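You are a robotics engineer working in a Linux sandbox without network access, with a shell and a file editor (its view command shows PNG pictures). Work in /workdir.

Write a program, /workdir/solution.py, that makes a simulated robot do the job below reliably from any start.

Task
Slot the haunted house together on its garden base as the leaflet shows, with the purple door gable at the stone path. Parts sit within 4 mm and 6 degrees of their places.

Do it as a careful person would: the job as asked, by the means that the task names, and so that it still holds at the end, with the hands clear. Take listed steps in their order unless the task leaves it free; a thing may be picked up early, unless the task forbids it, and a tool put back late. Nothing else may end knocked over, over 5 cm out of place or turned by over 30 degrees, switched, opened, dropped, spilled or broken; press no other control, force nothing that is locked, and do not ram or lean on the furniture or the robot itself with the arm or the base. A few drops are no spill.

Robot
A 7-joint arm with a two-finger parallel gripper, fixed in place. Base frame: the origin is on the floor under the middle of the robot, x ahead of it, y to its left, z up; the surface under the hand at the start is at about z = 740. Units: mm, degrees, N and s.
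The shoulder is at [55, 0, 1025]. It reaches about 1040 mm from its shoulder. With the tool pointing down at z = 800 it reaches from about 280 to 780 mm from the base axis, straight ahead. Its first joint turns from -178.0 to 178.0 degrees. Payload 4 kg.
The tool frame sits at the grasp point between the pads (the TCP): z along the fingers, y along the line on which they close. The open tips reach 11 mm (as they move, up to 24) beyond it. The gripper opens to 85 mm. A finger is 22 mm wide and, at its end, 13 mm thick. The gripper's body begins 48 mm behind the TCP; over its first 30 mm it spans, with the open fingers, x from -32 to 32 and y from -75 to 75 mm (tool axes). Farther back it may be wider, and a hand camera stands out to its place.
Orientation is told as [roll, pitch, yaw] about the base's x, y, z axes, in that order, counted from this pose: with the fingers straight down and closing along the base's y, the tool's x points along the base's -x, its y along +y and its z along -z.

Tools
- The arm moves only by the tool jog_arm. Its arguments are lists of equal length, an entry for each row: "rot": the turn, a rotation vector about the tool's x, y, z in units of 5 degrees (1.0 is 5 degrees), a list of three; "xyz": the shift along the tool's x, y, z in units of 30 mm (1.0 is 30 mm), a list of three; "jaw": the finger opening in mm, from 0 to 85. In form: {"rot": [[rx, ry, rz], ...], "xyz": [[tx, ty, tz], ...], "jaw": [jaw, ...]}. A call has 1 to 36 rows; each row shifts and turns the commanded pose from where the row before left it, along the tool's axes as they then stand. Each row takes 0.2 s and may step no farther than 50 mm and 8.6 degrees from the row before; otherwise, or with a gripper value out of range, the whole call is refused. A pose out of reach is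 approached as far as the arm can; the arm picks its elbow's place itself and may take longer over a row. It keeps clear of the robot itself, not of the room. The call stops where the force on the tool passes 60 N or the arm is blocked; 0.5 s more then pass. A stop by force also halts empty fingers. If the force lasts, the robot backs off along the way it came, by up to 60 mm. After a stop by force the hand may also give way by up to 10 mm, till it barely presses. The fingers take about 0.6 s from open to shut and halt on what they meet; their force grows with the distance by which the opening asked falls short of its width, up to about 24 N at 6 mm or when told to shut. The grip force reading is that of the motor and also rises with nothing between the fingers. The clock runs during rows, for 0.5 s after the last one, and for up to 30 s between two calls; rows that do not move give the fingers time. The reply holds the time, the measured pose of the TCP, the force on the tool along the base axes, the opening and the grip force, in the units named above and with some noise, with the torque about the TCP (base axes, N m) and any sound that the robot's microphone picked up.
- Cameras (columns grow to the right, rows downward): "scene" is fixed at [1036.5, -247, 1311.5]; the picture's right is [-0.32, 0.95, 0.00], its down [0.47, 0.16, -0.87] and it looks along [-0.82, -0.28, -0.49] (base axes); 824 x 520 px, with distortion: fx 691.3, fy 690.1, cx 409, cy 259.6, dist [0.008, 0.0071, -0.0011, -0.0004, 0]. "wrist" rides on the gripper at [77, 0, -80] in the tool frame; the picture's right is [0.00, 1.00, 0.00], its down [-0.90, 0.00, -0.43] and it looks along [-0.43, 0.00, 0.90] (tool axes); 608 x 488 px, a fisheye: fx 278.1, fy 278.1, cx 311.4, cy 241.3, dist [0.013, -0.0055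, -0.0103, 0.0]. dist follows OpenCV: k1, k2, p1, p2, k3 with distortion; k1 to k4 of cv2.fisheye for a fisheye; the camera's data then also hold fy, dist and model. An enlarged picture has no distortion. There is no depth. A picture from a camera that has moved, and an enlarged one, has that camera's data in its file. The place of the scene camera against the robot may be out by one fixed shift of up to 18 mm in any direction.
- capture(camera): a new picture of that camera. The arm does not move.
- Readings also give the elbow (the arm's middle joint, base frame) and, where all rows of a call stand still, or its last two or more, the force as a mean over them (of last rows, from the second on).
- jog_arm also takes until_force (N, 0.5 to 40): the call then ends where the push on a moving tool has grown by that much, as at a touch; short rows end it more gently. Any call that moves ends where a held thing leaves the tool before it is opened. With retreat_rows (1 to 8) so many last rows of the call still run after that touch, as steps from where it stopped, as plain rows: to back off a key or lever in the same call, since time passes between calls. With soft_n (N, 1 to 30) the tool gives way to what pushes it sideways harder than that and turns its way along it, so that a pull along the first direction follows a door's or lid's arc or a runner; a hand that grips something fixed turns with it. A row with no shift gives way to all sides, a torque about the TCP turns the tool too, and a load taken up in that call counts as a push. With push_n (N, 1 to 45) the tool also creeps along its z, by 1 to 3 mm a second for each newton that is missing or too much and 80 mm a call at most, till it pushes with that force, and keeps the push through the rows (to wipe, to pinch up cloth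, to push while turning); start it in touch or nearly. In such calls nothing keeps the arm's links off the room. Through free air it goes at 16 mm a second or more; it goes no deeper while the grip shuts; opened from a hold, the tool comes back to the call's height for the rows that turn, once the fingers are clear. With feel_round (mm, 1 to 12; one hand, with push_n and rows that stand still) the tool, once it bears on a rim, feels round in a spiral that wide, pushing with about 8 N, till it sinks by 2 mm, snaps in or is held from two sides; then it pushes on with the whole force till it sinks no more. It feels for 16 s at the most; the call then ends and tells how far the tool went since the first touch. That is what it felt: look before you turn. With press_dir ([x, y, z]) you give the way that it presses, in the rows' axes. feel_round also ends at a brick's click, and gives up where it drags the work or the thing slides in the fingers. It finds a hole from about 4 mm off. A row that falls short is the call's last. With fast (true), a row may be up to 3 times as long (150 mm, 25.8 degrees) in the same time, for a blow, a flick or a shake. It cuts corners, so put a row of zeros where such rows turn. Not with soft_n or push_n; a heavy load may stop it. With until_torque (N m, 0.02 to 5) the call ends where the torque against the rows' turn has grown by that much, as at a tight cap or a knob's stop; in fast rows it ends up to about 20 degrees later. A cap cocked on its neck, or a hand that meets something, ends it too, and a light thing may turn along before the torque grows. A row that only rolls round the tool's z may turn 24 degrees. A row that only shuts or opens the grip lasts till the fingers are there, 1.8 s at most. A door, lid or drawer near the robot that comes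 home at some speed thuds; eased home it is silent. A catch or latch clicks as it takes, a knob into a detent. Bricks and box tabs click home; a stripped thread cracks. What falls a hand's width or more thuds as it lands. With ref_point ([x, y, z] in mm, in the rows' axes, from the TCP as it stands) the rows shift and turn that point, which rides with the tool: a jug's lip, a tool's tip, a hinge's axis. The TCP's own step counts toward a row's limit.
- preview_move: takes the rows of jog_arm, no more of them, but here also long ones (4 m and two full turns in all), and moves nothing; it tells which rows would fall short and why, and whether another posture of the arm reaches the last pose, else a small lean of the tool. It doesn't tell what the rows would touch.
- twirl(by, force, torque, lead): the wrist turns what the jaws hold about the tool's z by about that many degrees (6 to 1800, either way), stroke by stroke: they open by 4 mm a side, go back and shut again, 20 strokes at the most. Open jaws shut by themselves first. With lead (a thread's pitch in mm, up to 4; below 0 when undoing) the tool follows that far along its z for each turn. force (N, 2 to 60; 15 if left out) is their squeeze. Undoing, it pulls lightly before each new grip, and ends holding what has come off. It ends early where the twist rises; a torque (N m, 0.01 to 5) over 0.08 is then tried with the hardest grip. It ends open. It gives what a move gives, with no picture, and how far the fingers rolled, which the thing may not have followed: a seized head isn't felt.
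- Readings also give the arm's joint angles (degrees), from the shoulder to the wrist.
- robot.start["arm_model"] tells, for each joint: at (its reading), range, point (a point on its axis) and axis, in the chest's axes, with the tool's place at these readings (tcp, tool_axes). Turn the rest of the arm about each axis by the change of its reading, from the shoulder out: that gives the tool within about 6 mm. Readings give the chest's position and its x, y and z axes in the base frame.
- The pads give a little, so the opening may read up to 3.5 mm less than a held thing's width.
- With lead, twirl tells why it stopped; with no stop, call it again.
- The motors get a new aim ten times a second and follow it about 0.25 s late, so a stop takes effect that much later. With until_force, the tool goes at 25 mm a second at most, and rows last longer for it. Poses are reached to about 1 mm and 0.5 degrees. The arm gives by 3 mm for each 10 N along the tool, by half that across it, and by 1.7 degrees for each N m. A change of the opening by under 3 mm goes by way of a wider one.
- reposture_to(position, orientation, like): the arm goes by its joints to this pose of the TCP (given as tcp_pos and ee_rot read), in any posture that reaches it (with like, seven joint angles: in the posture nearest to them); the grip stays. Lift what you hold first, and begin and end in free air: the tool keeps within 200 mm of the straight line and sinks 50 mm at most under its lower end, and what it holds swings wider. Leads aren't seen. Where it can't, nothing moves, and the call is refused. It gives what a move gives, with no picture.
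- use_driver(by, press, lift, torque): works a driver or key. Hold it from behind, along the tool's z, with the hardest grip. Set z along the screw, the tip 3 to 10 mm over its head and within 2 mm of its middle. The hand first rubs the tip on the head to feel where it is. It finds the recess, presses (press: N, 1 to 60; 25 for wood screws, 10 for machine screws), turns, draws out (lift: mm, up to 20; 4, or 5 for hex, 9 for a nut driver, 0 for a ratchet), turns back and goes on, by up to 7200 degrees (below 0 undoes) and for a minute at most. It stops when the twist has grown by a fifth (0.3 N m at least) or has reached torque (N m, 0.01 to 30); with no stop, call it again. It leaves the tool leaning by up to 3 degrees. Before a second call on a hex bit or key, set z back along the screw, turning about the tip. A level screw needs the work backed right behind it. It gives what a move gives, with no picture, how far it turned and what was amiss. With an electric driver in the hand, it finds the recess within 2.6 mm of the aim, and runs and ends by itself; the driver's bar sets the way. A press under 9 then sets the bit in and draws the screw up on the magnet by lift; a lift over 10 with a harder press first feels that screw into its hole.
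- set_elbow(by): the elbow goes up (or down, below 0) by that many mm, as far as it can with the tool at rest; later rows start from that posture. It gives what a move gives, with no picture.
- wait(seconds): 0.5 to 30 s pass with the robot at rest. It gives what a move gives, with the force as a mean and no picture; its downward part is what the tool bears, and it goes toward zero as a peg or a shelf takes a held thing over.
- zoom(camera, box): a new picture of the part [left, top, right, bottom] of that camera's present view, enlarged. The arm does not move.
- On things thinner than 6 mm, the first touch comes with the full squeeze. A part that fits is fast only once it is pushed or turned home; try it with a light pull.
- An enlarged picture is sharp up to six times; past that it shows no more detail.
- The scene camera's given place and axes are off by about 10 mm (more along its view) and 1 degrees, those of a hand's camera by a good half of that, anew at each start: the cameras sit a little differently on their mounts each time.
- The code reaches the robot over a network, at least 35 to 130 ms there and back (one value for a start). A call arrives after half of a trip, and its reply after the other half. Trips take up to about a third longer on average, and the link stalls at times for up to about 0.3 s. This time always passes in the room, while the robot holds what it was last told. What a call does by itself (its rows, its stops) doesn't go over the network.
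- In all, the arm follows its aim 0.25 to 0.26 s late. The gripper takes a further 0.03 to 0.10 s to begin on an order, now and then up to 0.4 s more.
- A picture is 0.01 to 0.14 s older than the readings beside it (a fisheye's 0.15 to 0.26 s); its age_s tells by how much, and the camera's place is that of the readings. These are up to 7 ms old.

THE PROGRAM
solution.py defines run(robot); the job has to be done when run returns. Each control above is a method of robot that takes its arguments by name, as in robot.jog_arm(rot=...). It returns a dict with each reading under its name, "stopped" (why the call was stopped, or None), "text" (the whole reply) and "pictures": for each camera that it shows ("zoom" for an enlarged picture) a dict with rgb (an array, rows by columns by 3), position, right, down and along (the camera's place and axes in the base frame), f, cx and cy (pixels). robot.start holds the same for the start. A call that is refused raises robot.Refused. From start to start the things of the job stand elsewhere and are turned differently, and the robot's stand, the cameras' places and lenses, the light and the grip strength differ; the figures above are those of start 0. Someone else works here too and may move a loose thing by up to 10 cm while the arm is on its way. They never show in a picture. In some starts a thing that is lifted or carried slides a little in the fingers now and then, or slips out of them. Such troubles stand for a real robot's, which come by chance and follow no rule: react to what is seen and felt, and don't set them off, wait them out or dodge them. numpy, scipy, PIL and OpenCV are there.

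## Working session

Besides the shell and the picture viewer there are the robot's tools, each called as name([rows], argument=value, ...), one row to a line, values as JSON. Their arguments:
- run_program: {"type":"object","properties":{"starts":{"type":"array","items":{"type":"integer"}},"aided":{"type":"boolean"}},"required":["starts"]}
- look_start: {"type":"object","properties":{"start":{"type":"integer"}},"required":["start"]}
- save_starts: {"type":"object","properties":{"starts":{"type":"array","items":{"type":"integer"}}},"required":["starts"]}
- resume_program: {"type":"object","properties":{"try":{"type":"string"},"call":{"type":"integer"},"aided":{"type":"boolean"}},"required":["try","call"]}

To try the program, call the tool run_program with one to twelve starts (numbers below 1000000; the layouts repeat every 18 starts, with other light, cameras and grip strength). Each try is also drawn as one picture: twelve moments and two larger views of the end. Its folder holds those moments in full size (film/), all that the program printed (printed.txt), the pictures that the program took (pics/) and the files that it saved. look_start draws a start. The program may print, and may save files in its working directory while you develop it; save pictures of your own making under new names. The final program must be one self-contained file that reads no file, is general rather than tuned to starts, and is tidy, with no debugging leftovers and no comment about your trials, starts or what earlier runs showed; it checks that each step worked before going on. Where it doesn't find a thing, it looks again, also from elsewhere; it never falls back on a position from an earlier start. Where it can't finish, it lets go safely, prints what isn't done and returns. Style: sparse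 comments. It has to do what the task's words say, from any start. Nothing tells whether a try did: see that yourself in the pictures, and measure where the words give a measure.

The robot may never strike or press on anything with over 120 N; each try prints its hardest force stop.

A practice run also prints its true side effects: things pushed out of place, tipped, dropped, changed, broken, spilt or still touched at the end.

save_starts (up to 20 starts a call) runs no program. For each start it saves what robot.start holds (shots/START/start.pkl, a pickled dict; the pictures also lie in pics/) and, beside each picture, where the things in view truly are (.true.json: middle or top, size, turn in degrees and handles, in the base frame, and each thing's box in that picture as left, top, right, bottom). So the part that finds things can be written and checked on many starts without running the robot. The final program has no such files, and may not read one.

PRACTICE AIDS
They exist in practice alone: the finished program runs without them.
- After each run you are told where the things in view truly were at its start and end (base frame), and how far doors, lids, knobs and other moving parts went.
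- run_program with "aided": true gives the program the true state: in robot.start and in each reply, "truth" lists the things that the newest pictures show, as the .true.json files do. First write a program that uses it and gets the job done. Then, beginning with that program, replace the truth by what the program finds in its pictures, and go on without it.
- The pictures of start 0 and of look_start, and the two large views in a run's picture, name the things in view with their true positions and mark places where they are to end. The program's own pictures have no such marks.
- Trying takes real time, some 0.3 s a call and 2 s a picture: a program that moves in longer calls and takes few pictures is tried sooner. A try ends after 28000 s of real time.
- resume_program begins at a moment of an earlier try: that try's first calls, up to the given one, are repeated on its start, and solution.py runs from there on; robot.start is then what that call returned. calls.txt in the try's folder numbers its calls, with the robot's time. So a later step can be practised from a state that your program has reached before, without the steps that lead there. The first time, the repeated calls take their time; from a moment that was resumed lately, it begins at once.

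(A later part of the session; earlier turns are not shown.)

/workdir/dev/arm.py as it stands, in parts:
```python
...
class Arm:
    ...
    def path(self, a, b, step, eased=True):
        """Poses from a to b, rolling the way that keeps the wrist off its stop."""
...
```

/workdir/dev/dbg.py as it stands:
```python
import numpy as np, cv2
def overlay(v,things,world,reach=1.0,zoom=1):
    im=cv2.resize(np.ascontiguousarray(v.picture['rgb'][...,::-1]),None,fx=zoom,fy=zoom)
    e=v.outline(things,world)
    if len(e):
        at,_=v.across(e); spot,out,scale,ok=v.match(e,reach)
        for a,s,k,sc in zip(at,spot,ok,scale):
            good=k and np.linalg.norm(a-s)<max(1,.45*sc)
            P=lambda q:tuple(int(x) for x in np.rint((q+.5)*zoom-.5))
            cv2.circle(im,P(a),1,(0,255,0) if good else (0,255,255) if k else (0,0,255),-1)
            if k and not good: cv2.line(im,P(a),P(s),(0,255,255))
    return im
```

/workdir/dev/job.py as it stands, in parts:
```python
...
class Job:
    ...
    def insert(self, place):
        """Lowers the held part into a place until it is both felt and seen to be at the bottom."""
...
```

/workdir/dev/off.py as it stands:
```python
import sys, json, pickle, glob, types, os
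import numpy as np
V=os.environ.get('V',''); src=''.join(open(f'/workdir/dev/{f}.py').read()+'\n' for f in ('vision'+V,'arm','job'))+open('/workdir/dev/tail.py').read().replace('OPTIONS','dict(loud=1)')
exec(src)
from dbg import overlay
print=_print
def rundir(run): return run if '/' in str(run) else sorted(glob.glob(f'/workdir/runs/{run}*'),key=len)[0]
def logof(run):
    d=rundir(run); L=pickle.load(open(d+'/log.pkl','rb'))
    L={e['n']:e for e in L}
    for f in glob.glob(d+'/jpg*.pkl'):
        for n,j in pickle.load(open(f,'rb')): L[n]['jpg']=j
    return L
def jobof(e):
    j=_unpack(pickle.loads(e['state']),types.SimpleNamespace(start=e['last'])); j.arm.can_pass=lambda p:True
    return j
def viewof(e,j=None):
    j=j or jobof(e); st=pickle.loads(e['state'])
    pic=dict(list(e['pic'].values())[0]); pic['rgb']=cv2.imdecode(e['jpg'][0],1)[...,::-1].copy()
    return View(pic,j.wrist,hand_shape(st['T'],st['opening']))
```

View /workdir/dev/m.png

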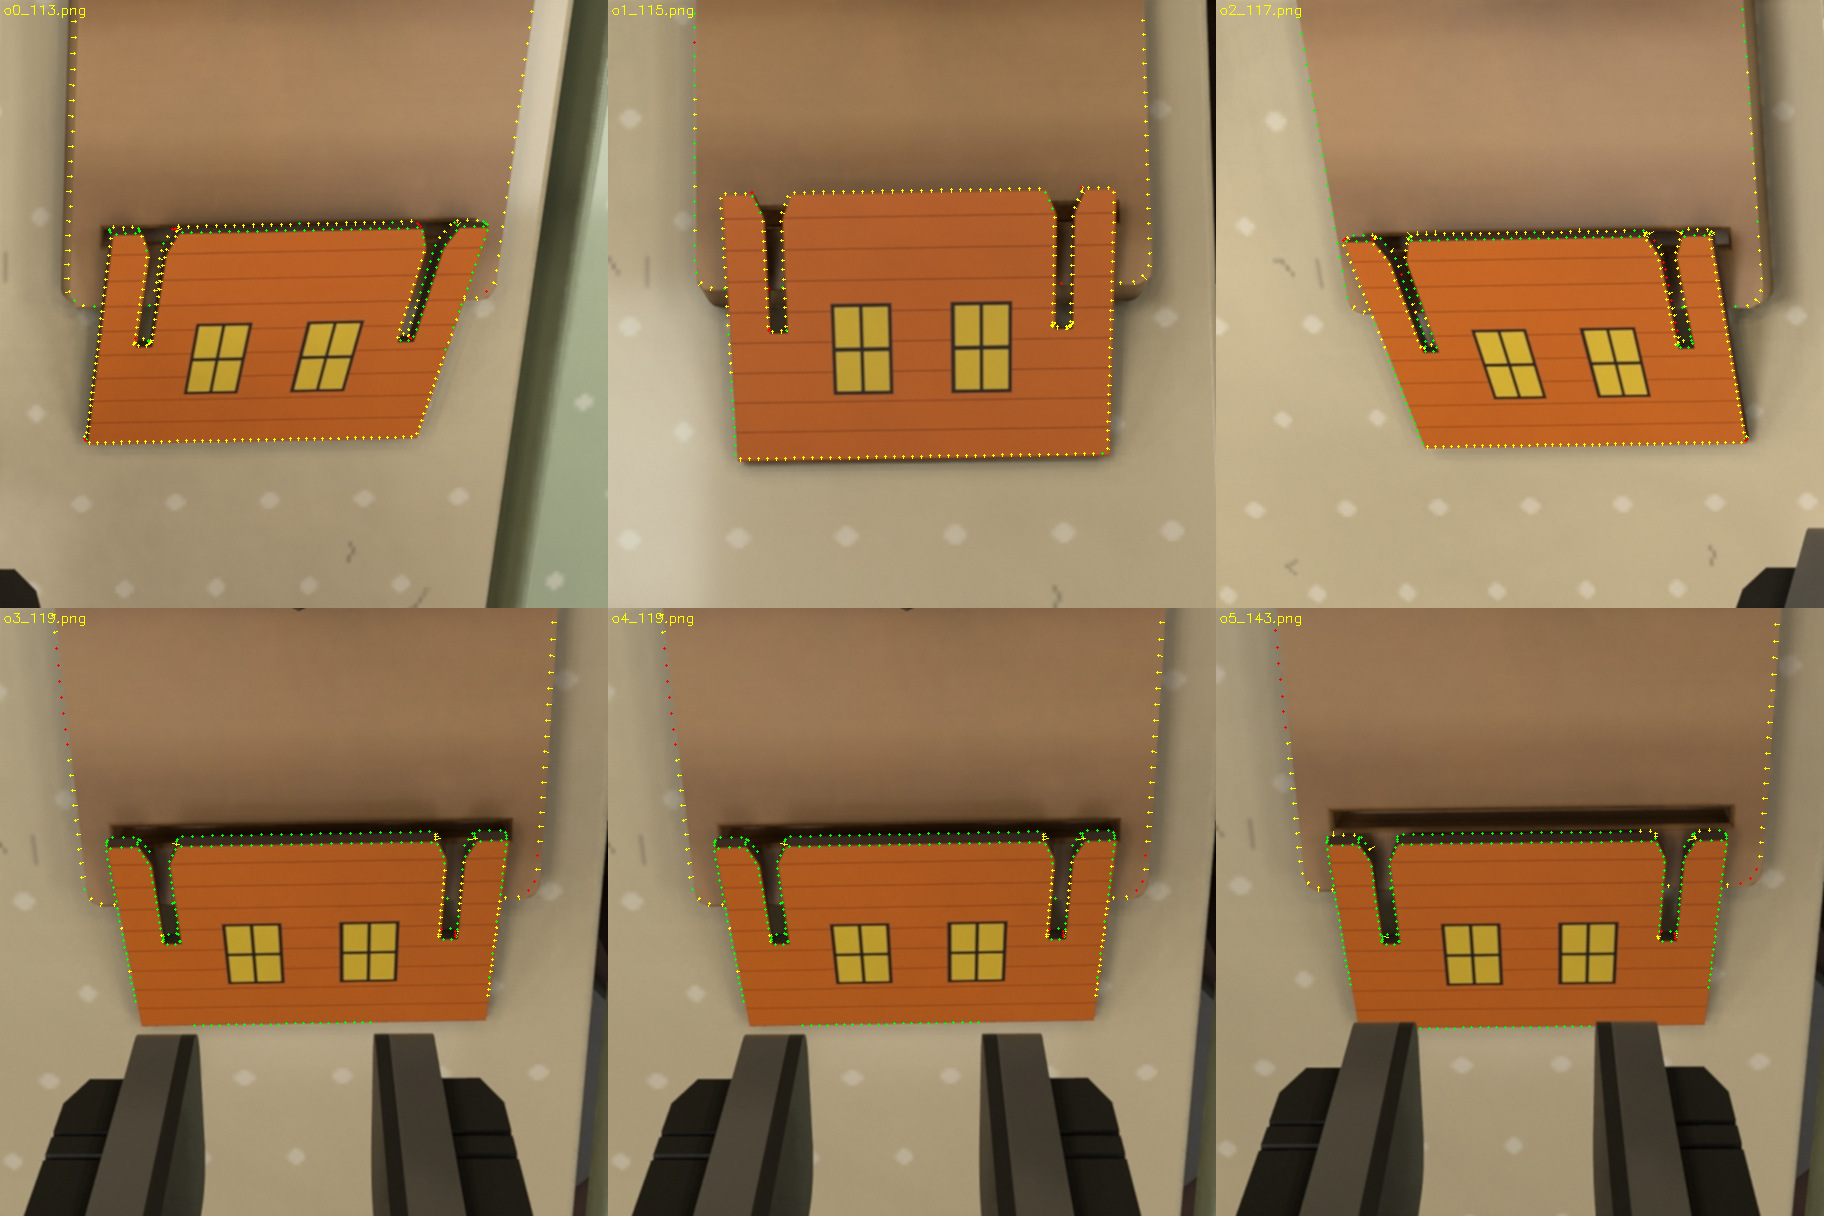

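```bash
cd /workdir; export OMP_NUM_THREADS=1; grep -h -A3 "^\[[0-9]* [0-9]*s\] drag " runs/0[12]*/dbg.txt runs/030*/dbg.txt | grep -E "drag" | cut -c1-150 | tail -60; python3 - <<'E'
import sys; sys.path.insert(0,'/workdir/dev')
from off import *
L=logof('030_start232')
for n in range(121,126): print(n,L[n]['name'],{k:(v if k not in('rot','xyz','jaw') else len(v)) for k,v in L[n]['kw'].items()},L[n]['text'][:420].replace('\n',' | '))
E
```

```text
[455 1116s] drag tree 92 39 [-10.  39.   0.] [ -0.  -0.   2.   0.   0. -60.]
[460 1142s]   dragged [-10.   39.   -4.5] [0.1, -0.3, 4.7]
[479 1189s] drag tree 101 34 [ 0. 30.  0.] [ -0.  -0.   2.   0.   0. -60.]
[483 1214s]   dragged [-0.6 30.3 -8. ] [-0.1, -0.7, -0.6]
[502 1264s] drag tree 100 32 [ 0. 40.  0.] [ -0.  -0.   2.   0.   0. -60.]
[507 1291s]   dragged [-0.4 42.3 -9.3] [0.3, 0.6, -0.2]
[448 880s] drag side 48 -266 [-19.  -5.   0.] [  1.   1.   2.   0.   0. -60.]
[452 899s]   dragged [-17.4  -5.6  -0.3] [1.8, 0.6, 5.5]
[471 942s] drag side 48 -264 [-17. -10.   0.] [  1.   1.   2.   0.   0. -60.]
[475 961s]   dragged [-17.6  -9.5  -0.1] [1.4, 0.7, 6.0]
[494 1011s] drag side 48 -266 [ 10. -17.   0.] [  1.   1.   2.   0.   0. -60.]
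[498 1031s]   dragged [  8.8 -17.8  -0.5] [-1.7, 1.9, 5.2]
[517 1080s] drag side 48 -266 [-10.  17.   0.] [  1.   1.   2.   0.   0. -60.]
[521 1099s]   dragged [-9.3 15.4 -0.2] [0.9, -1.9, 5.5]
[700 1468s] drag tree 83 -319 [ 0. 30.  0.] [  2.   2.  18.  -0.  -0. -90.]
[704 1491s]   dragged [ -0.3  31.  -15.3] [0.2, -0.5, 0.1]
[723 1539s] drag tree 55 -221 [10. 17.  0.] [  1.  -1.   2.  -0.  -0. -90.]
[727 1575s]   dragged [ 9.6 15.9 -4. ] [-0.7, -1.7, 4.4]
[119 244s] drag side 139 35 [ 0. 40.  0.] [ -0.  -1.   2.  -0.  -0. -90.]
[124 280s]   dragged [ 0.  40.7 -9.8] [0.3, 0.2, 0.7]
[143 329s] drag side 144 34 [ 0. 40.  0.] [ -0.  -1.   2.  -0.  -0. -90.]
[148 366s]   dragged [ 0.5 40.3 -8.7] [0.0, 0.1, 0.3]
[167 410s] drag side 145 36 [10. 39.  0.] [ -0.  -1.   2.  -0.  -0. -90.]
[172 448s]   dragged [ 9.4 38.8 -9.1] [1.5, 0.1, -0.8]
[191 494s] drag side 144 42 [ 0. 50.  0.] [ -0.  -1.   2.  -0.  -0. -90.]
[196 535s]   dragged [ -0.1  50.  -15.6] [0.2, 0.8, 0.2]
[382 747s] drag roof 192 -29 [-15.  26.   0.] [  8.   6.  78.   0.   0. -60.]
[386 766s]   dragged [-17.1  25.7   1.4] [-1.1, -1.6, 7.4]
[405 807s] drag roof 197 -22 [-20.  35.   0.] [  6.   5.  66.   0.   0. -60.]
[410 843s]   dragged [-19.6  35.5   9.9] [-0.4, -0.9, 4.1]
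[429 889s] drag roof 184 76 [29.  8.  0.] [  6.   9.  82.   0.   0. -60.]
[433 920s]   dragged [28.9  4.4 -6.6] [0.0, -0.9, 5.9]
[452 961s] drag roof 192 43 [28. 28.  0.] [  3.   9.  58.   0.   0. -60.]
[457 982s]   dragged [27.5 28.5  9.1] [0.6, -1.2, 5.3]
[191 426s] drag roof 216 -22 [ 10. -39.   0.] [-10.  -1.  77.   0.   0. -60.]
[196 451s]   dragged [ 10.6 -38.5   2.4] [1.3, 1.3, 5.7]
[215 501s] drag roof 216 -20 [ -0. -30.   0.] [-10.  -1.  78.   0.   0. -60.]
[219 525s]   dragged [  1.  -28.5   1. ] [0.7, 0.6, 5.2]
[238 581s] drag roof 216 -17 [ 10. -39.   0.] [-10.  -1.  78.   0.   0. -60.]
[243 606s]   dragged [  9.5 -37.8   3.3] [0.5, -0.2, 5.6]
[262 651s] drag roof 216 -18 [ 10. -39.   0.] [-10.  -1.  78.   0.   0. -60.]
[267 673s]   dragged [ 10.  -38.5   2.8] [-0.1, 0.5, 6.4]
[231 433s] drag ghost 82 68 [ -3. -10.   0.] [ -0.  -2.  20.   0.   0. -60.]
[235 454s]   dragged [ -2.4 -11.5   5.3] [-1.0, -0.3, 7.0]
[228 450s] drag roof 196 -19 [ 15. -26.   0.] [-10.  -3.  78.  -0.  -0. -90.]
[232 471s]   dragged [ 15.5 -24.8   2.9] [1.6, 1.4, 7.4]
[251 520s] drag roof 196 -16 [  8. -29.   0.] [-10.  -3.  78.  -0.  -0. -90.]
[255 542s]   dragged [  7.7 -28.2  -1.2] [-0.3, 2.5, 6.8]
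[274 587s] drag roof 159 -15 [-15.  26.   0.] [ -9.  -4.  78.  -0.  -0. -90.]
[278 607s]   dragged [-13.   24.2   1.3] [1.1, -1.0, 5.5]
[297 654s] drag roof 163 15 [  3. -10.   0.] [ -8.  -3.  69.  -0.  -0. -90.]
[301 684s]   dragged [ 2.3 -8.3  7.5] [-2.0, 1.5, 5.9]
[212 394s] drag roof 193 -24 [  8. -29.   0.] [ -9.  -3.  75.   0.   0. -30.]
[216 414s]   dragged [  9.2 -29.4   4. ] [0.5, 1.8, 5.4]
[235 462s] drag roof 186 9 [  8. -29.   0.] [ -8.  -2.  66.   0.   0. -30.]
[239 483s]   dragged [  8.3 -29.9  13.3] [1.1, 2.4, 7.3]
[258 530s] drag roof 175 22 [ -8. -29.   0.] [ -8.  -2.  66.   0.   0. -30.]
[262 552s]   dragged [ -6.2 -27.7  11.6] [0.0, 2.7, 6.7]
[281 597s] drag roof 161 39 [ -5. -19.   0.] [ -8.  -2.  66.   0.   0. -30.]
[285 614s]   dragged [ -5.  -17.6  11.3] [-1.6, 2.4, 6.0]
121 jog_arm {'rot': 24, 'xyz': 24, 'jaw': 24, 'until_force': 4} t: 267.4 | tcp_pos: [54.2, -507.5, 805.5] | ee_rot: [-0.1, 0.0, 89.8] | contact_force: [-0.7, 0.1, 0.1] | ft_torque: [0.0, -0.03, 0.02] | opening: 0.0 | gripper_force: 28.7 | joint angles: [-81.8, 42.8, 14.7, 92.6, -13.9, 46.4, 12.1] | elbow: [96.5, -283.4, 1330.7] | joints allow a turn about the tool's z of: [220.0, -220.0] | chest position: [0.1, -0.1, 1024.7] | chest axes: [[1.0, 0.0, 0.0], [0.0, 1.0, 0.0], [0.0, 0.0, 1.0]]
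122 jog_arm {'rot': 17, 'xyz': 17, 'jaw': 17, 'until_force': 1.5} t: 270.8 | tcp_pos: [54.1, -507.9, 784.3] | ee_rot: [0.0, 0.0, 89.8] | contact_force: [-0.4, -1.0, 1.4] | ft_torque: [-0.02, -0.03, 0.0] | opening: 0.0 | gripper_force: 26.2 | joint angles: [-82.1, 44.8, 14.2, 93.3, -14.5, 43.7, 12.6] | elbow: [94.3, -295.1, 1323.7] | joints allow a turn about the tool's z of: [230.0, -220.0] | chest position: [0.1, -0.1, 1024.7] | chest axes: [[1.0, 0.0, 0.0], [0.0, 1.0, 0.0], [0.0, 0.0, 1.0]] | stopped in
123 jog_arm {'rot': 36, 'xyz': 36, 'jaw': 36, 'push_n': 6} t: 278.6 | tcp_pos: [54.5, -471.5, 772.7] | ee_rot: [0.0, 0.2, 89.8] | contact_force: [0.1, -1.0, 4.4] | ft_torque: [-0.06, 0.01, 0.01] | opening: 0.0 | gripper_force: 26.6 | joint angles: [-82.1, 42.8, 13.4, 101.5, -15.1, 37.3, 13.9] | elbow: [94.6, -283.2, 1334.8] | joints allow a turn about the tool's z of: [230.0, -230.0] | chest position: [0.1, -0.1, 1024.7] | chest axes: [[1.0, 0.0, 0.0], [0.0, 1.0, -0.0001], [0.0, 0.0001, 1.0]]
124 jog_arm {'rot': 4, 'xyz': 4, 'jaw': 4, 'push_n': 6} t: 280.0 | tcp_pos: [53.6, -466.6, 771.5] | ee_rot: [-0.1, 0.0, 89.8] | contact_force: [0.3, 0.2, 0.7] | ft_torque: [-0.03, 0.02, 0.0] | opening: 0.0 | gripper_force: 28.6 | joint angles: [-82.2, 42.6, 13.3, 102.4, -15.2, 36.9, 14.2] | elbow: [92.6, -285.0, 1332.8] | joints allow a turn about the tool's z of: [230.0, -230.0] | chest position: [0.1, -0.1, 1024.7] | chest axes: [[1.0, 0.0, 0.0], [0.0, 1.0, 0.0], [0.0, 0.0, 1.0]]
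125 jog_arm {'rot': 7, 'xyz': 7, 'jaw': 7} t: 282.0 | tcp_pos: [54.5, -467.6, 796.7] | ee_rot: [-0.1, 0.0, 89.8] | contact_force: [-0.1, 0.3, -0.3] | ft_torque: [0.01, -0.01, -0.02] | opening: 0.0 | gripper_force: 28.0 | joint angles: [-81.4, 39.9, 14.4, 101.5, -14.3, 40.4, 13.3] | elbow: [96.1, -269.3, 1346.3] | joints allow a turn about the tool's z of: [230.0, -230.0] | chest position: [0.1, -0.1, 1024.7] | chest axes: [[1.0, 0.0, 0.0], [0.0, 1.0, 0.0], [0.0, 0.0, 1.0]]
```

```bash
cd /workdir; for f in runs/*/dbg.txt; do awk -v f=$f '/DROP/{d=NR} /slipped|slid in/{ if (NR-d>3 || d==0) print f, $0}' $f; done | cut -c1-140; ls runs | cut -c1-3 | uniq -c | tr '\n' ' '
```

```text
runs/015_start17/dbg.txt [174 293s] Setback: the ghost slid in the fingers
runs/015_start17/dbg.txt [255 422s] Setback: the tree slid in the fingers
runs/015_start2/dbg.txt [201 364s] Setback: the door gable slid in the fingers
runs/015_start4/dbg.txt [175 289s] Setback: the ghost slid in the fingers
runs/016_start11/dbg.txt [32 58s] Setback: the window gable slipped
runs/016_start3/dbg.txt [35 63s] Setback: the window gable slipped
runs/016_start5/dbg.txt [32 60s] Setback: the window gable slipped
runs/016_start8/dbg.txt [34 61s] Setback: the window gable slipped
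runs/019_start114/dbg.txt [315 601s] Setback: the ghost slipped
runs/023_start143/dbg.txt [127 295s] Setback: the door gable slipped
runs/024_start150/dbg.txt [881 1628s] Setback: the window gable slipped
runs/029_start218/dbg.txt [105 188s] Setback: the side slid in the fingers
runs/029_start221/dbg.txt [108 181s] Setback: the side slid in the fingers
runs/029_start221/dbg.txt [123 202s] Setback: the side slid in the fingers
runs/030_start231/dbg.txt [554 1166s] Setback: the ghost slid in the fingers
runs/030_start237/dbg.txt [112 211s] Setback: the side slid in the fingers
runs/030_start243/dbg.txt [77 141s] Setback: the side slid in the fingers
      1 002       1 003       1 004       1 005       1 006       1 007       1 008       1 009       1 010       4 011      12 012       1 013       2 014       8 015       8 016       8 017       1 018       8 019       6 020      12 021       1 022       8 023      12 024      12 025      12 026       1 027       1 028      12 029      12 030 
```

```bash
cd /workdir; for f in runs/0{19,20,21,22,23,24,25,26,27,28,29,30}*/dbg.txt; do awk -v f=$f '/DROP/{d=NR; if(!first) first=NR} /Setback|heard/{ if (!first) print f, $0}' $f; done | cut -c1-150 | grep -v "^$" | head -70; cat runs/028*/printed.txt | grep -i setback
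```

```text
runs/021_start123/dbg.txt [50 106s] Setback: the arm was stopped in row 17: the held thing left the tool; the commanded pose is now the measured one
runs/021_start123/dbg.txt [360 884s] Setback: the arm was stopped in row 10: the held thing left the tool; the commanded pose is now the measured one
runs/022_start123/dbg.txt [74 168s] Setback: the grip missed the window gable
runs/022_start123/dbg.txt [188 384s] Setback: the place of the window gable is out of reach
runs/022_start123/dbg.txt [323 600s] Setback: the window gable would not go in
runs/023_start140/dbg.txt [54 107s]     !! 54 heard: thud
runs/023_start141/dbg.txt [38 85s]     !! 38 heard: thud
runs/023_start142/dbg.txt [39 93s]     !! 39 heard: thud
runs/023_start143/dbg.txt [54 106s]     !! 54 heard: thud
runs/023_start148/dbg.txt [83 156s]     !! 83 heard: thud
runs/023_start149/dbg.txt [26 59s]     !! 26 heard: thud
runs/023_start159/dbg.txt [88 185s]     !! 88 heard: thud
runs/024_start144/dbg.txt [26 58s]     !! 26 heard: thud
runs/024_start145/dbg.txt [50 104s]     !! 50 heard: thud
runs/024_start146/dbg.txt [54 115s]     !! 54 heard: thud
runs/024_start147/dbg.txt [50 101s]     !! 50 heard: thud
runs/024_start150/dbg.txt [28 62s]     !! 28 heard: thud
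runs/024_start151/dbg.txt [66 128s]     !! 66 heard: thud
runs/024_start152/dbg.txt [53 106s]     !! 53 heard: thud
runs/024_start153/dbg.txt [27 60s] Setback: the arm was stopped in row 9: the held thing left the tool; the commanded pose is now the measured one
runs/024_start160/dbg.txt [64 126s]     !! 64 heard: thud
runs/024_start161/dbg.txt [27 64s]     !! 27 heard: thud
runs/024_start166/dbg.txt [74 142s]     !! 74 heard: thud
runs/024_start167/dbg.txt [26 58s]     !! 26 heard: thud
runs/025_start154/dbg.txt [25 58s]     !! 25 heard: thud
runs/025_start155/dbg.txt [25 54s]     !! 25 heard: thud
runs/025_start156/dbg.txt [24 52s]     !! 24 heard: thud
runs/025_start157/dbg.txt [27 56s]     !! 27 heard: thud
runs/025_start158/dbg.txt [27 55s]     !! 27 heard: thud
runs/025_start168/dbg.txt [29 66s]     !! 29 heard: thud
runs/025_start171/dbg.txt [26 54s]     !! 26 heard: thud
runs/025_start177/dbg.txt [38 85s]     !! 38 heard: thud
runs/029_start212/dbg.txt [90 152s]     !! 90 heard: thud
runs/029_start212/dbg.txt [90 152s] Setback: the arm was stopped in row 11: the held thing left the tool; the commanded pose is now the measured one
runs/029_start216/dbg.txt [182 292s]     !! 182 heard: thud
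runs/029_start216/dbg.txt [184 293s] Setback: the arm was stopped in row 1: the held thing left the tool; the commanded pose is now the measured one
runs/029_start216/dbg.txt [212 372s]     !! 212 heard: thud
runs/029_start216/dbg.txt [212 372s] Setback: the arm was stopped in row 20: the held thing left the tool; the commanded pose is now the measured one
runs/029_start218/dbg.txt [105 188s] Setback: the side slid in the fingers
runs/029_start218/dbg.txt [174 295s] Setback: the arm was stopped in row 9: the held thing left the tool; the commanded pose is now the measured one
runs/029_start218/dbg.txt [206 354s]     !! 206 heard: thud
runs/029_start218/dbg.txt [206 354s] Setback: the arm was stopped in row 17: the held thing left the tool; the commanded pose is now the measured one
runs/029_start221/dbg.txt [108 181s] Setback: the side slid in the fingers
runs/029_start221/dbg.txt [123 202s] Setback: the side slid in the fingers
runs/030_start212/dbg.txt [95 174s]     !! 95 heard: thud
runs/030_start231/dbg.txt [136 247s] Setback: the door gable would not go in
runs/030_start231/dbg.txt [251 457s] Setback: the arm was stopped in row 10: the held thing left the tool; the commanded pose is now the measured one
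runs/030_start234/dbg.txt [95 159s] Setback: the door gable would not go in
runs/030_start235/dbg.txt [79 148s]     !! 79 heard: thud
runs/030_start238/dbg.txt [91 168s]     !! 91 heard: thud
runs/030_start243/dbg.txt [77 141s] Setback: the side slid in the fingersawk: fatal: cannot open file `runs/020*/dbg.txt' for reading: No such file or directory
awk: fatal: cannot open file `runs/026*/dbg.txt' for reading: No such file or directory
awk: fatal: cannot open file `runs/027*/dbg.txt' for reading: No such file or directory
awk: fatal: cannot open file `runs/028*/dbg.txt' for reading: No such file or directory
```

```bash
cd /workdir; grep -E "\] (drag|inspect|Setback|DROP)|dragged" runs/0[12]*/dbg.txt runs/030*/dbg.txt | grep -B1 -A2 "\] drag " | grep -v roof | cut -c6-170 | head -70; cat dev/exp_drag.py | head -60
```

```text
019_start113/dbg.txt:[156 283s] inspect side 0.88 [ 344.1 -601.   757.8] [[-0.0, 0.0, -1.0], [-0.88, -0.48, 0.0]]
019_start113/dbg.txt:[156 283s] drag side 20 17 [ 30. -18.   0.] [  1.   1.   2.   0.   0. -60.]
019_start113/dbg.txt:[160 301s]   dragged [ 30.4 -14.4  -0.8] [-1.8, 1.2, 3.6]
019_start113/dbg.txt:[179 339s] inspect side 0.84 [ 355.3 -608.4  756.9] [[-0.0, 0.0, 1.0], [-0.88, -0.48, 0.0]]

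019_start115/dbg.txt:[126 251s] inspect side 0.93 [ 404.7 -442.1  756.2] [[-0.02, -0.23, -0.97], [0.85, 0.51, -0.14]]
019_start115/dbg.txt:[126 251s] drag side 12 53 [25. 25.  0.] [ -1.  -0.   2.   0.   0. -60.]
019_start115/dbg.txt:[130 270s]   dragged [26.4 26.3 -8.4] [0.4, 0.7, 0.0]
019_start115/dbg.txt:[149 314s] inspect side 0.93 [ 411.9 -436.3  755. ] [[0.08, 0.2, 0.98], [0.84, 0.51, -0.18]]
019_start115/dbg.txt:[149 314s] drag side 15 62 [25. 25.  0.] [ -1.  -0.   2.   0.   0. -60.]
019_start115/dbg.txt:[153 331s]   dragged [24.2 25.1 -9.2] [0.2, -0.2, 0.3]
019_start115/dbg.txt:[172 372s] inspect side 0.92 [ 415.2 -433.7  754.4] [[0.23, 0.19, 0.96], [0.82, 0.49, -0.29]]
019_start115/dbg.txt:[172 372s] drag side 9 72 [18. 30.  0.] [ -1.  -0.   2.   0.   0. -60.]
019_start115/dbg.txt:[176 390s]   dragged [17.2 30.9 -9. ] [0.2, 0.3, -0.7]
019_start115/dbg.txt:[195 439s] inspect side 0.79 [ 416.1 -432.4  754.3] [[0.22, 0.19, 0.96], [0.82, 0.5, -0.29]]
019_start115/dbg.txt:[195 439s] drag side 9 92 [25. 25.  0.] [ -1.  -0.   2.   0.   0. -60.]
019_start115/dbg.txt:[199 457s]   dragged [ 25.6  25.3 -10.7] [0.8, 1.1, 0.1]
019_start115/dbg.txt:[218 505s] inspect side 0.82 [ 416.3 -432.4  754.2] [[0.22, 0.18, 0.96], [0.82, 0.5, -0.29]]

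019_start115/dbg.txt:[251 575s] inspect ghost 0.73 [ 362.  -605.   754.8] [[-0.04, -0.38, 0.92], [-0.11, -0.92, -0.38]]
019_start115/dbg.txt:[251 575s] drag ghost 15 22 [ -9. -34.   0.] [ -2.  -1.   2.   0.   0. -60.]
019_start115/dbg.txt:[255 591s]   dragged [-10.9 -32.6  -8.5] [0.0, 0.3, 1.6]
019_start115/dbg.txt:[274 626s] inspect ghost 0.81 [ 360.3 -609.4  753.6] [[-0.04, -0.34, 0.94], [-0.11, -0.93, -0.34]]
019_start115/dbg.txt:[274 626s] drag ghost 15 23 [-18. -30.   0.] [  1.  -1.   2.   0.   0. -60.]
019_start115/dbg.txt:[278 643s]   dragged [-16.4 -31.2  -7.1] [0.5, 1.0, 0.7]
019_start115/dbg.txt:[297 678s] inspect ghost 0.82 [ 359.5 -612.6  752.6] [[-0.03, -0.32, 0.95], [-0.11, -0.94, -0.32]]
019_start115/dbg.txt:[297 678s] drag ghost 16 29 [ -9. -34.   0.] [ -2.  -0.   2.   0.   0. -60.]
019_start115/dbg.txt:[301 695s]   dragged [ -8.3 -31.9  -7.8] [0.7, 1.7, 2.2]
019_start115/dbg.txt:[320 738s] inspect ghost 0.81 [ 359.5 -612.6  752.5] [[0.03, 0.32, -0.95], [-0.12, -0.94, -0.32]]
019_start115/dbg.txt:[320 738s] drag ghost 16 27 [ -9. -34.   0.] [ -2.  -0.   2.   0.   0. -60.]
019_start115/dbg.txt:[324 755s]   dragged [ -8.9 -31.4  -7.5] [-0.4, 0.7, 0.2]
019_start115/dbg.txt:[343 798s] inspect ghost 0.79 [ 359.4 -613.9  752.3] [[-0.03, -0.31, 0.95], [-0.12, -0.94, -0.31]]

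021_start123/dbg.txt:[68 154s] inspect window gable 0.90 [ 347.2 -739.   752.1] [[-0.02, 0.16, -0.99], [0.13, -0.98, -0.16]]
021_start123/dbg.txt:[68 154s] drag window gable 20 134 [-25. -25.   0.] [ -1.  11.   4. -13. -22. -59.]
021_start123/dbg.txt:[72 176s]   dragged [-20.2 -29.4   2.3] [1.9, 1.4, 6.0]
021_start123/dbg.txt:[91 223s] inspect window gable 0.77 [ 328.6 -765.7  749.7] [[-0.02, 0.13, -0.99], [0.29, -0.95, -0.13]]
021_start123/dbg.txt:[91 223s] drag window gable 22 139 [-34.  -9.   0.] [ -3.  11.   3. -13. -22. -59.]
021_start123/dbg.txt:[95 244s]   dragged [-32.8 -13.3   3.9] [3.3, 0.1, 6.8]
021_start123/dbg.txt:[114 293s] inspect window gable 0.86 [ 301.8 -770.5  749.6] [[0.02, -0.13, 0.99], [0.53, -0.84, -0.12]]
021_start123/dbg.txt:[114 293s] drag window gable 24 138 [-34.   9.   0.] [ -6.  10.   3. -13. -22. -59.]
021_start123/dbg.txt:[118 314s]   dragged [-31.3   3.7   5.1] [2.6, -1.7, 7.6]
021_start123/dbg.txt:[137 363s] inspect window gable 0.77 [ 274.  -766.2  748.8] [[-0.02, 0.14, -0.99], [0.54, -0.83, -0.13]]
021_start123/dbg.txt:[137 363s] drag window gable 20 133 [-34.   9.   0.] [ -6.  10.   4. -13. -22. -59.]
021_start123/dbg.txt:[141 384s]   dragged [-31.6   5.4   6.1] [3.9, -1.5, 8.3]
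021_start123/dbg.txt:[160 424s] inspect window gable 0.73 [ 243.6 -761.3  749.6] [[-0.01, 0.14, -0.99], [0.56, -0.82, -0.12]]
021_start123/dbg.txt:[160 424s] drag window gable 23 109 [-35.   0.   0.] [ -7.   9.   3.  -9.  -9. -90.]
021_start123/dbg.txt:[164 446s]   dragged [-35.6   0.1   2.9] [1.4, -1.2, 5.5]
021_start123/dbg.txt:[183 491s] inspect window gable 0.86 [ 210.3 -762.9  748.7] [[-0.03, -0.16, 0.99], [0.6, -0.79, -0.11]]
021_start123/dbg.txt:[183 491s] drag window gable 24 93 [-35.   0.   0.] [ -7.   9.   3.  -9.  -9. -90.]
021_start123/dbg.txt:[187 512s]   dragged [-37.1  -1.5   2.5] [1.4, 0.0, 6.8]
021_start123/dbg.txt:[206 559s] inspect window gable 0.79 [ 176.8 -763.5  748. ] [[0.02, 0.16, -0.99], [0.63, -0.77, -0.11]]
021_start123/dbg.txt:[206 559s] drag window gable 24 86 [-34.   9.   0.] [ -8.   9.   3.  -9.  -9. -90.]
021_start123/dbg.txt:[210 580s]   dragged [-33.2   6.3  -6.7] [2.4, 0.7, 5.9]
021_start123/dbg.txt:[229 629s] inspect window gable 0.81 [ 147.2 -758.2  741.4] [[0.0, 0.0, 1.0], [0.61, -0.79, 0.0]]

021_start123/dbg.txt:[378 930s] inspect door gable 0.83 [ 510.3 -644.1  754. ] [[0.06, -0.18, 0.98], [0.19, -0.96, -0.19]]
021_start123/dbg.txt:[378 930s] drag door gable 19 141 [-25. -25.   0.] [ -2.  11.   4. -13. -22. -59.]
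021_start123/dbg.txt:[382 951s]   dragged [-19.7 -30.3   1.8] [0.7, -1.8, 4.2]
021_start123/dbg.txt:[401 1000s] inspect door gable 0.88 [ 486.3 -674.5  751.9] [[0.04, -0.14, 0.99], [0.18, -0.97, -0.15]]
021_start123/dbg.txt:[401 1000s] drag door gable 24 135 [-35.   0.   0.] [ -2.  11.   4. -13. -22. -59.]
021_start123/dbg.txt:[405 1020s]   dragged [-28.7  -3.7   4.5] [3.3, 0.2, 6.5]
021_start123/dbg.txt:[424 1070s] inspect door gable 0.88 [ 454.6 -678.8  751.3] [[0.03, -0.14, 0.99], [0.1, -0.98, -0.14]]
021_start123/dbg.txt:[424 1070s] drag door gable 19 140 [  9. -34.   0.] [ -1.  11.   4. -13. -22. -59.]
021_start123/dbg.txt:[428 1091s]   dragged [ 14.6 -41.   -8.1] [-0.3, 1.6, 5.4]
021_start123/dbg.txt:[447 1139s] inspect door gable 0.73 [ 466.  -712.9  741.4] [[-0.0, 0.03, 1.0], [0.12, -0.99, 0.03]]
021_start123/dbg.txt:[447 1139s] drag door gable 12 184 [34.  9.  0.] [ -1.   9.   2. -13. -22. -59.]
021_start123/dbg.txt:[451 1160s]   dragged [34.4  4.   3.7] [-2.5, -1.1, 5.4]
021_start123/dbg.txt:[470 1209s] inspect door gable 0.61 [ 502.1 -706.9  741.2] [[0.0, -0.0, 1.0], [0.11, -0.99, -0.0]]
021_start123/dbg.txt:[470 1209s] drag door gable 17 155 [-35.   0.   0.] [ -1.   9.   2. -13. -22. -59.]

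def _build(self):
    self.survey()
    arm, base = self.arm, self.base
    for thing, spot, jaw, push, sign in ((base, (0, 10), 0, 5, 1), (base, (0, 10), 60, 10, 1), (self.world[5], (0, -37), 0, 6, 1)):
        at = carry(thing.T, (*spot, 0))
        ray = bearing(at - arm.shoulder)
        arm.jaw = jaw
        tip = 25 - 13 * (jaw / 85) ** 2
        T = flat(*at, ray) @ DOWN @ pose(turn=(0, 10, 0)) @ pose((0, 0, -tip))
        if thing is not base:
            T = thing.T @ flat(*spot, 0, 0) @ DOWN @ pose((0, 0, -tip))
            if abs(arm.twist(T)) > 90:
                T = T @ flat(0, 0, 0, 180)
        print('stretch', arm.stretch(T))
        self.travel(raised(T, 90))
        arm.jog([arm.aim])
        self.relocate(thing)
        arm.move(raised(T, 12))
        print(arm.creep(raised(T, -5), 3, 2), arm.T[2, 3] - T[2, 3])
        goal = pose(carry(flat(0, 0, 0, ray), (-20, 0, 0))) @ arm.aim
        print(arm.jog([arm.aim] * 5 + arm.path(arm.aim, goal, 2, eased=False), push_n=push))
        print(arm.now['text'])
        arm.aim = arm.T
        arm.move(raised(arm.aim, 90))
        arm.jog([arm.aim])
        before = thing.T
        self.find(thing, [self.picture()], before[:2, 3], 100)
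        print('moved', vector_of(inv(before) @ thing.T).round(1))

Job.build = _build
```

```bash
cd /workdir; grep -E "\] (drag|inspect|Setback|DROP)|dragged" runs/02[2-9]*/dbg.txt runs/030*/dbg.txt | grep -B1 -A2 "\] drag " | grep -v roof | grep -v dragged | cut -c6-150 | sed 's/dbg.txt//' | head -80
```

```text
023_start148/:[103 206s] inspect door gable 0.67 [ 371.5 -608.7  811.5] [[-0.12, 0.99, -0.0], [0.93, 0.11, 0.34]]
023_start148/:[103 206s] drag door gable 48 -257 [ -0. -20.   0.] [-10.  -3.  53.  -6. -11. -60.]
023_start148/:[126 269s] inspect door gable 0.80 [ 378.3 -658.5  754. ] [[-0.11, 0.19, -0.98], [0.93, -0.34, -0.17]]


030_start230/:[325 759s] inspect ghost 0.68 [ 591.9 -420.4  776.7] [[-0.13, -0.99, 0.0], [0.98, -0.13, 0.18]]
030_start230/:[325 759s] drag ghost 153 -251 [-78. -45.   0.] [ -0.  -2.  20.   0.   0. -30.]
030_start230/:[350 831s] inspect ghost 0.79 [ 567.3 -445.7  758. ] [[0.01, 0.02, 1.0], [0.9, -0.43, -0.0]]

030_start230/:[431 1042s] inspect tree 0.67 [ 189.4 -473.7  755.4] [[-0.38, 0.01, -0.93], [-0.47, 0.86, 0.2]]
030_start230/:[431 1042s] drag tree 44 -220 [ 0. 70.  0.] [ -0.  -1.   2.   0.   0. -60.]
030_start230/:[455 1116s] inspect tree 0.70 [ 191.5 -435.5  751.9] [[0.43, 0.21, 0.88], [-0.57, 0.82, 0.08]]
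030_start230/:[455 1116s] drag tree 92 39 [-10.  39.   0.] [ -0.  -0.   2.   0.   0. -60.]
030_start230/:[479 1189s] inspect tree 0.69 [ 188.1 -429.   751.7] [[0.37, 0.28, 0.89], [-0.72, 0.68, 0.09]]
030_start230/:[479 1189s] drag tree 101 34 [ 0. 30.  0.] [ -0.  -0.   2.   0.   0. -60.]
030_start230/:[502 1264s] inspect tree 0.73 [ 188.4 -428.7  750.8] [[0.34, 0.28, 0.9], [-0.75, 0.66, 0.08]]
030_start230/:[502 1264s] drag tree 100 32 [ 0. 40.  0.] [ -0.  -0.   2.   0.   0. -60.]
030_start230/:[526 1337s] inspect tree 0.78 [ 188.3 -429.1  751.4] [[0.34, 0.29, 0.9], [-0.76, 0.65, 0.08]]

030_start231/:[448 880s] inspect side 0.87 [ 443.4 -560.   757.4] [[0.0, 0.0, 1.0], [-0.73, -0.68, 0.0]]
030_start231/:[448 880s] drag side 48 -266 [-19.  -5.   0.] [  1.   1.   2.   0.   0. -60.]
030_start231/:[471 942s] inspect side 0.84 [ 433.8 -563.9  757.1] [[-0.0, -0.01, 1.0], [-0.73, -0.69, -0.01]]
030_start231/:[471 942s] drag side 48 -264 [-17. -10.   0.] [  1.   1.   2.   0.   0. -60.]
030_start231/:[494 1011s] inspect side 0.88 [ 424.8 -569.8  757.7] [[0.0, -0.0, 1.0], [-0.72, -0.69, 0.0]]
030_start231/:[494 1011s] drag side 48 -266 [ 10. -17.   0.] [  1.   1.   2.   0.   0. -60.]
030_start231/:[517 1080s] inspect side 0.90 [ 431.1 -579.4  757.4] [[0.0, -0.0, 1.0], [-0.72, -0.69, 0.0]]
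030_start231/:[517 1080s] drag side 48 -266 [-10.  17.   0.] [  1.   1.   2.   0.   0. -60.]
030_start231/:[540 1144s] inspect side 0.93 [ 422.6 -565.   757.2] [[-0.0, -0.0, 1.0], [-0.72, -0.69, -0.0]]

030_start231/:[700 1468s] inspect tree 0.73 [ 144.8 -577.7  777.5] [[0.0, -1.0, -0.0], [0.98, -0.0, 0.18]]
030_start231/:[700 1468s] drag tree 83 -319 [ 0. 30.  0.] [  2.   2.  18.  -0.  -0. -90.]
030_start231/:[723 1539s] inspect tree 0.73 [ 146.2 -554.9  754.3] [[0.15, 0.32, 0.94], [0.98, 0.09, -0.19]]
030_start231/:[723 1539s] drag tree 55 -221 [10. 17.  0.] [  1.  -1.   2.  -0.  -0. -90.]
030_start231/:[746 1621s] inspect tree 0.75 [ 148.3 -550.6  750.8] [[0.18, -0.01, 0.98], [0.97, 0.15, -0.18]]

030_start232/:[119 244s] inspect side 0.87 [  53.  -507.5  753.9] [[-0.0, 0.35, 0.94], [0.0, 0.94, -0.35]]
030_start232/:[119 244s] drag side 139 35 [ 0. 40.  0.] [ -0.  -1.   2.  -0.  -0. -90.]
030_start232/:[143 329s] inspect side 0.86 [  53.3 -502.5  753. ] [[-0.0, 0.31, 0.95], [0.0, 0.95, -0.31]]
030_start232/:[143 329s] drag side 144 34 [ 0. 40.  0.] [ -0.  -1.   2.  -0.  -0. -90.]
030_start232/:[167 410s] inspect side 0.91 [  53.4 -501.4  752.6] [[-0.0, 0.31, 0.95], [0.0, 0.95, -0.31]]
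030_start232/:[167 410s] drag side 145 36 [10. 39.  0.] [ -0.  -1.   2.  -0.  -0. -90.]
030_start232/:[191 494s] inspect side 0.90 [  53.6 -499.9  752.2] [[-0.0, 0.3, 0.95], [0.0, 0.95, -0.3]]
030_start232/:[191 494s] drag side 144 42 [ 0. 50.  0.] [ -0.  -1.   2.  -0.  -0. -90.]
030_start232/:[215 585s] inspect side 0.82 [  53.3 -497.8  751.7] [[0.0, 0.29, 0.96], [0.0, 0.96, -0.29]]



030_start237/:[231 433s] inspect ghost 0.73 [ 473.  -467.9  764.5] [[-0.02, -1.0, 0.0], [0.83, -0.02, -0.56]]
030_start237/:[231 433s] drag ghost 82 68 [ -3. -10.   0.] [ -0.  -2.  20.   0.   0. -60.]
030_start237/:[254 495s] inspect ghost 0.77 [ 474.6 -492.6  753.2] [[0.34, 0.09, 0.94], [0.81, 0.49, -0.34]]
```

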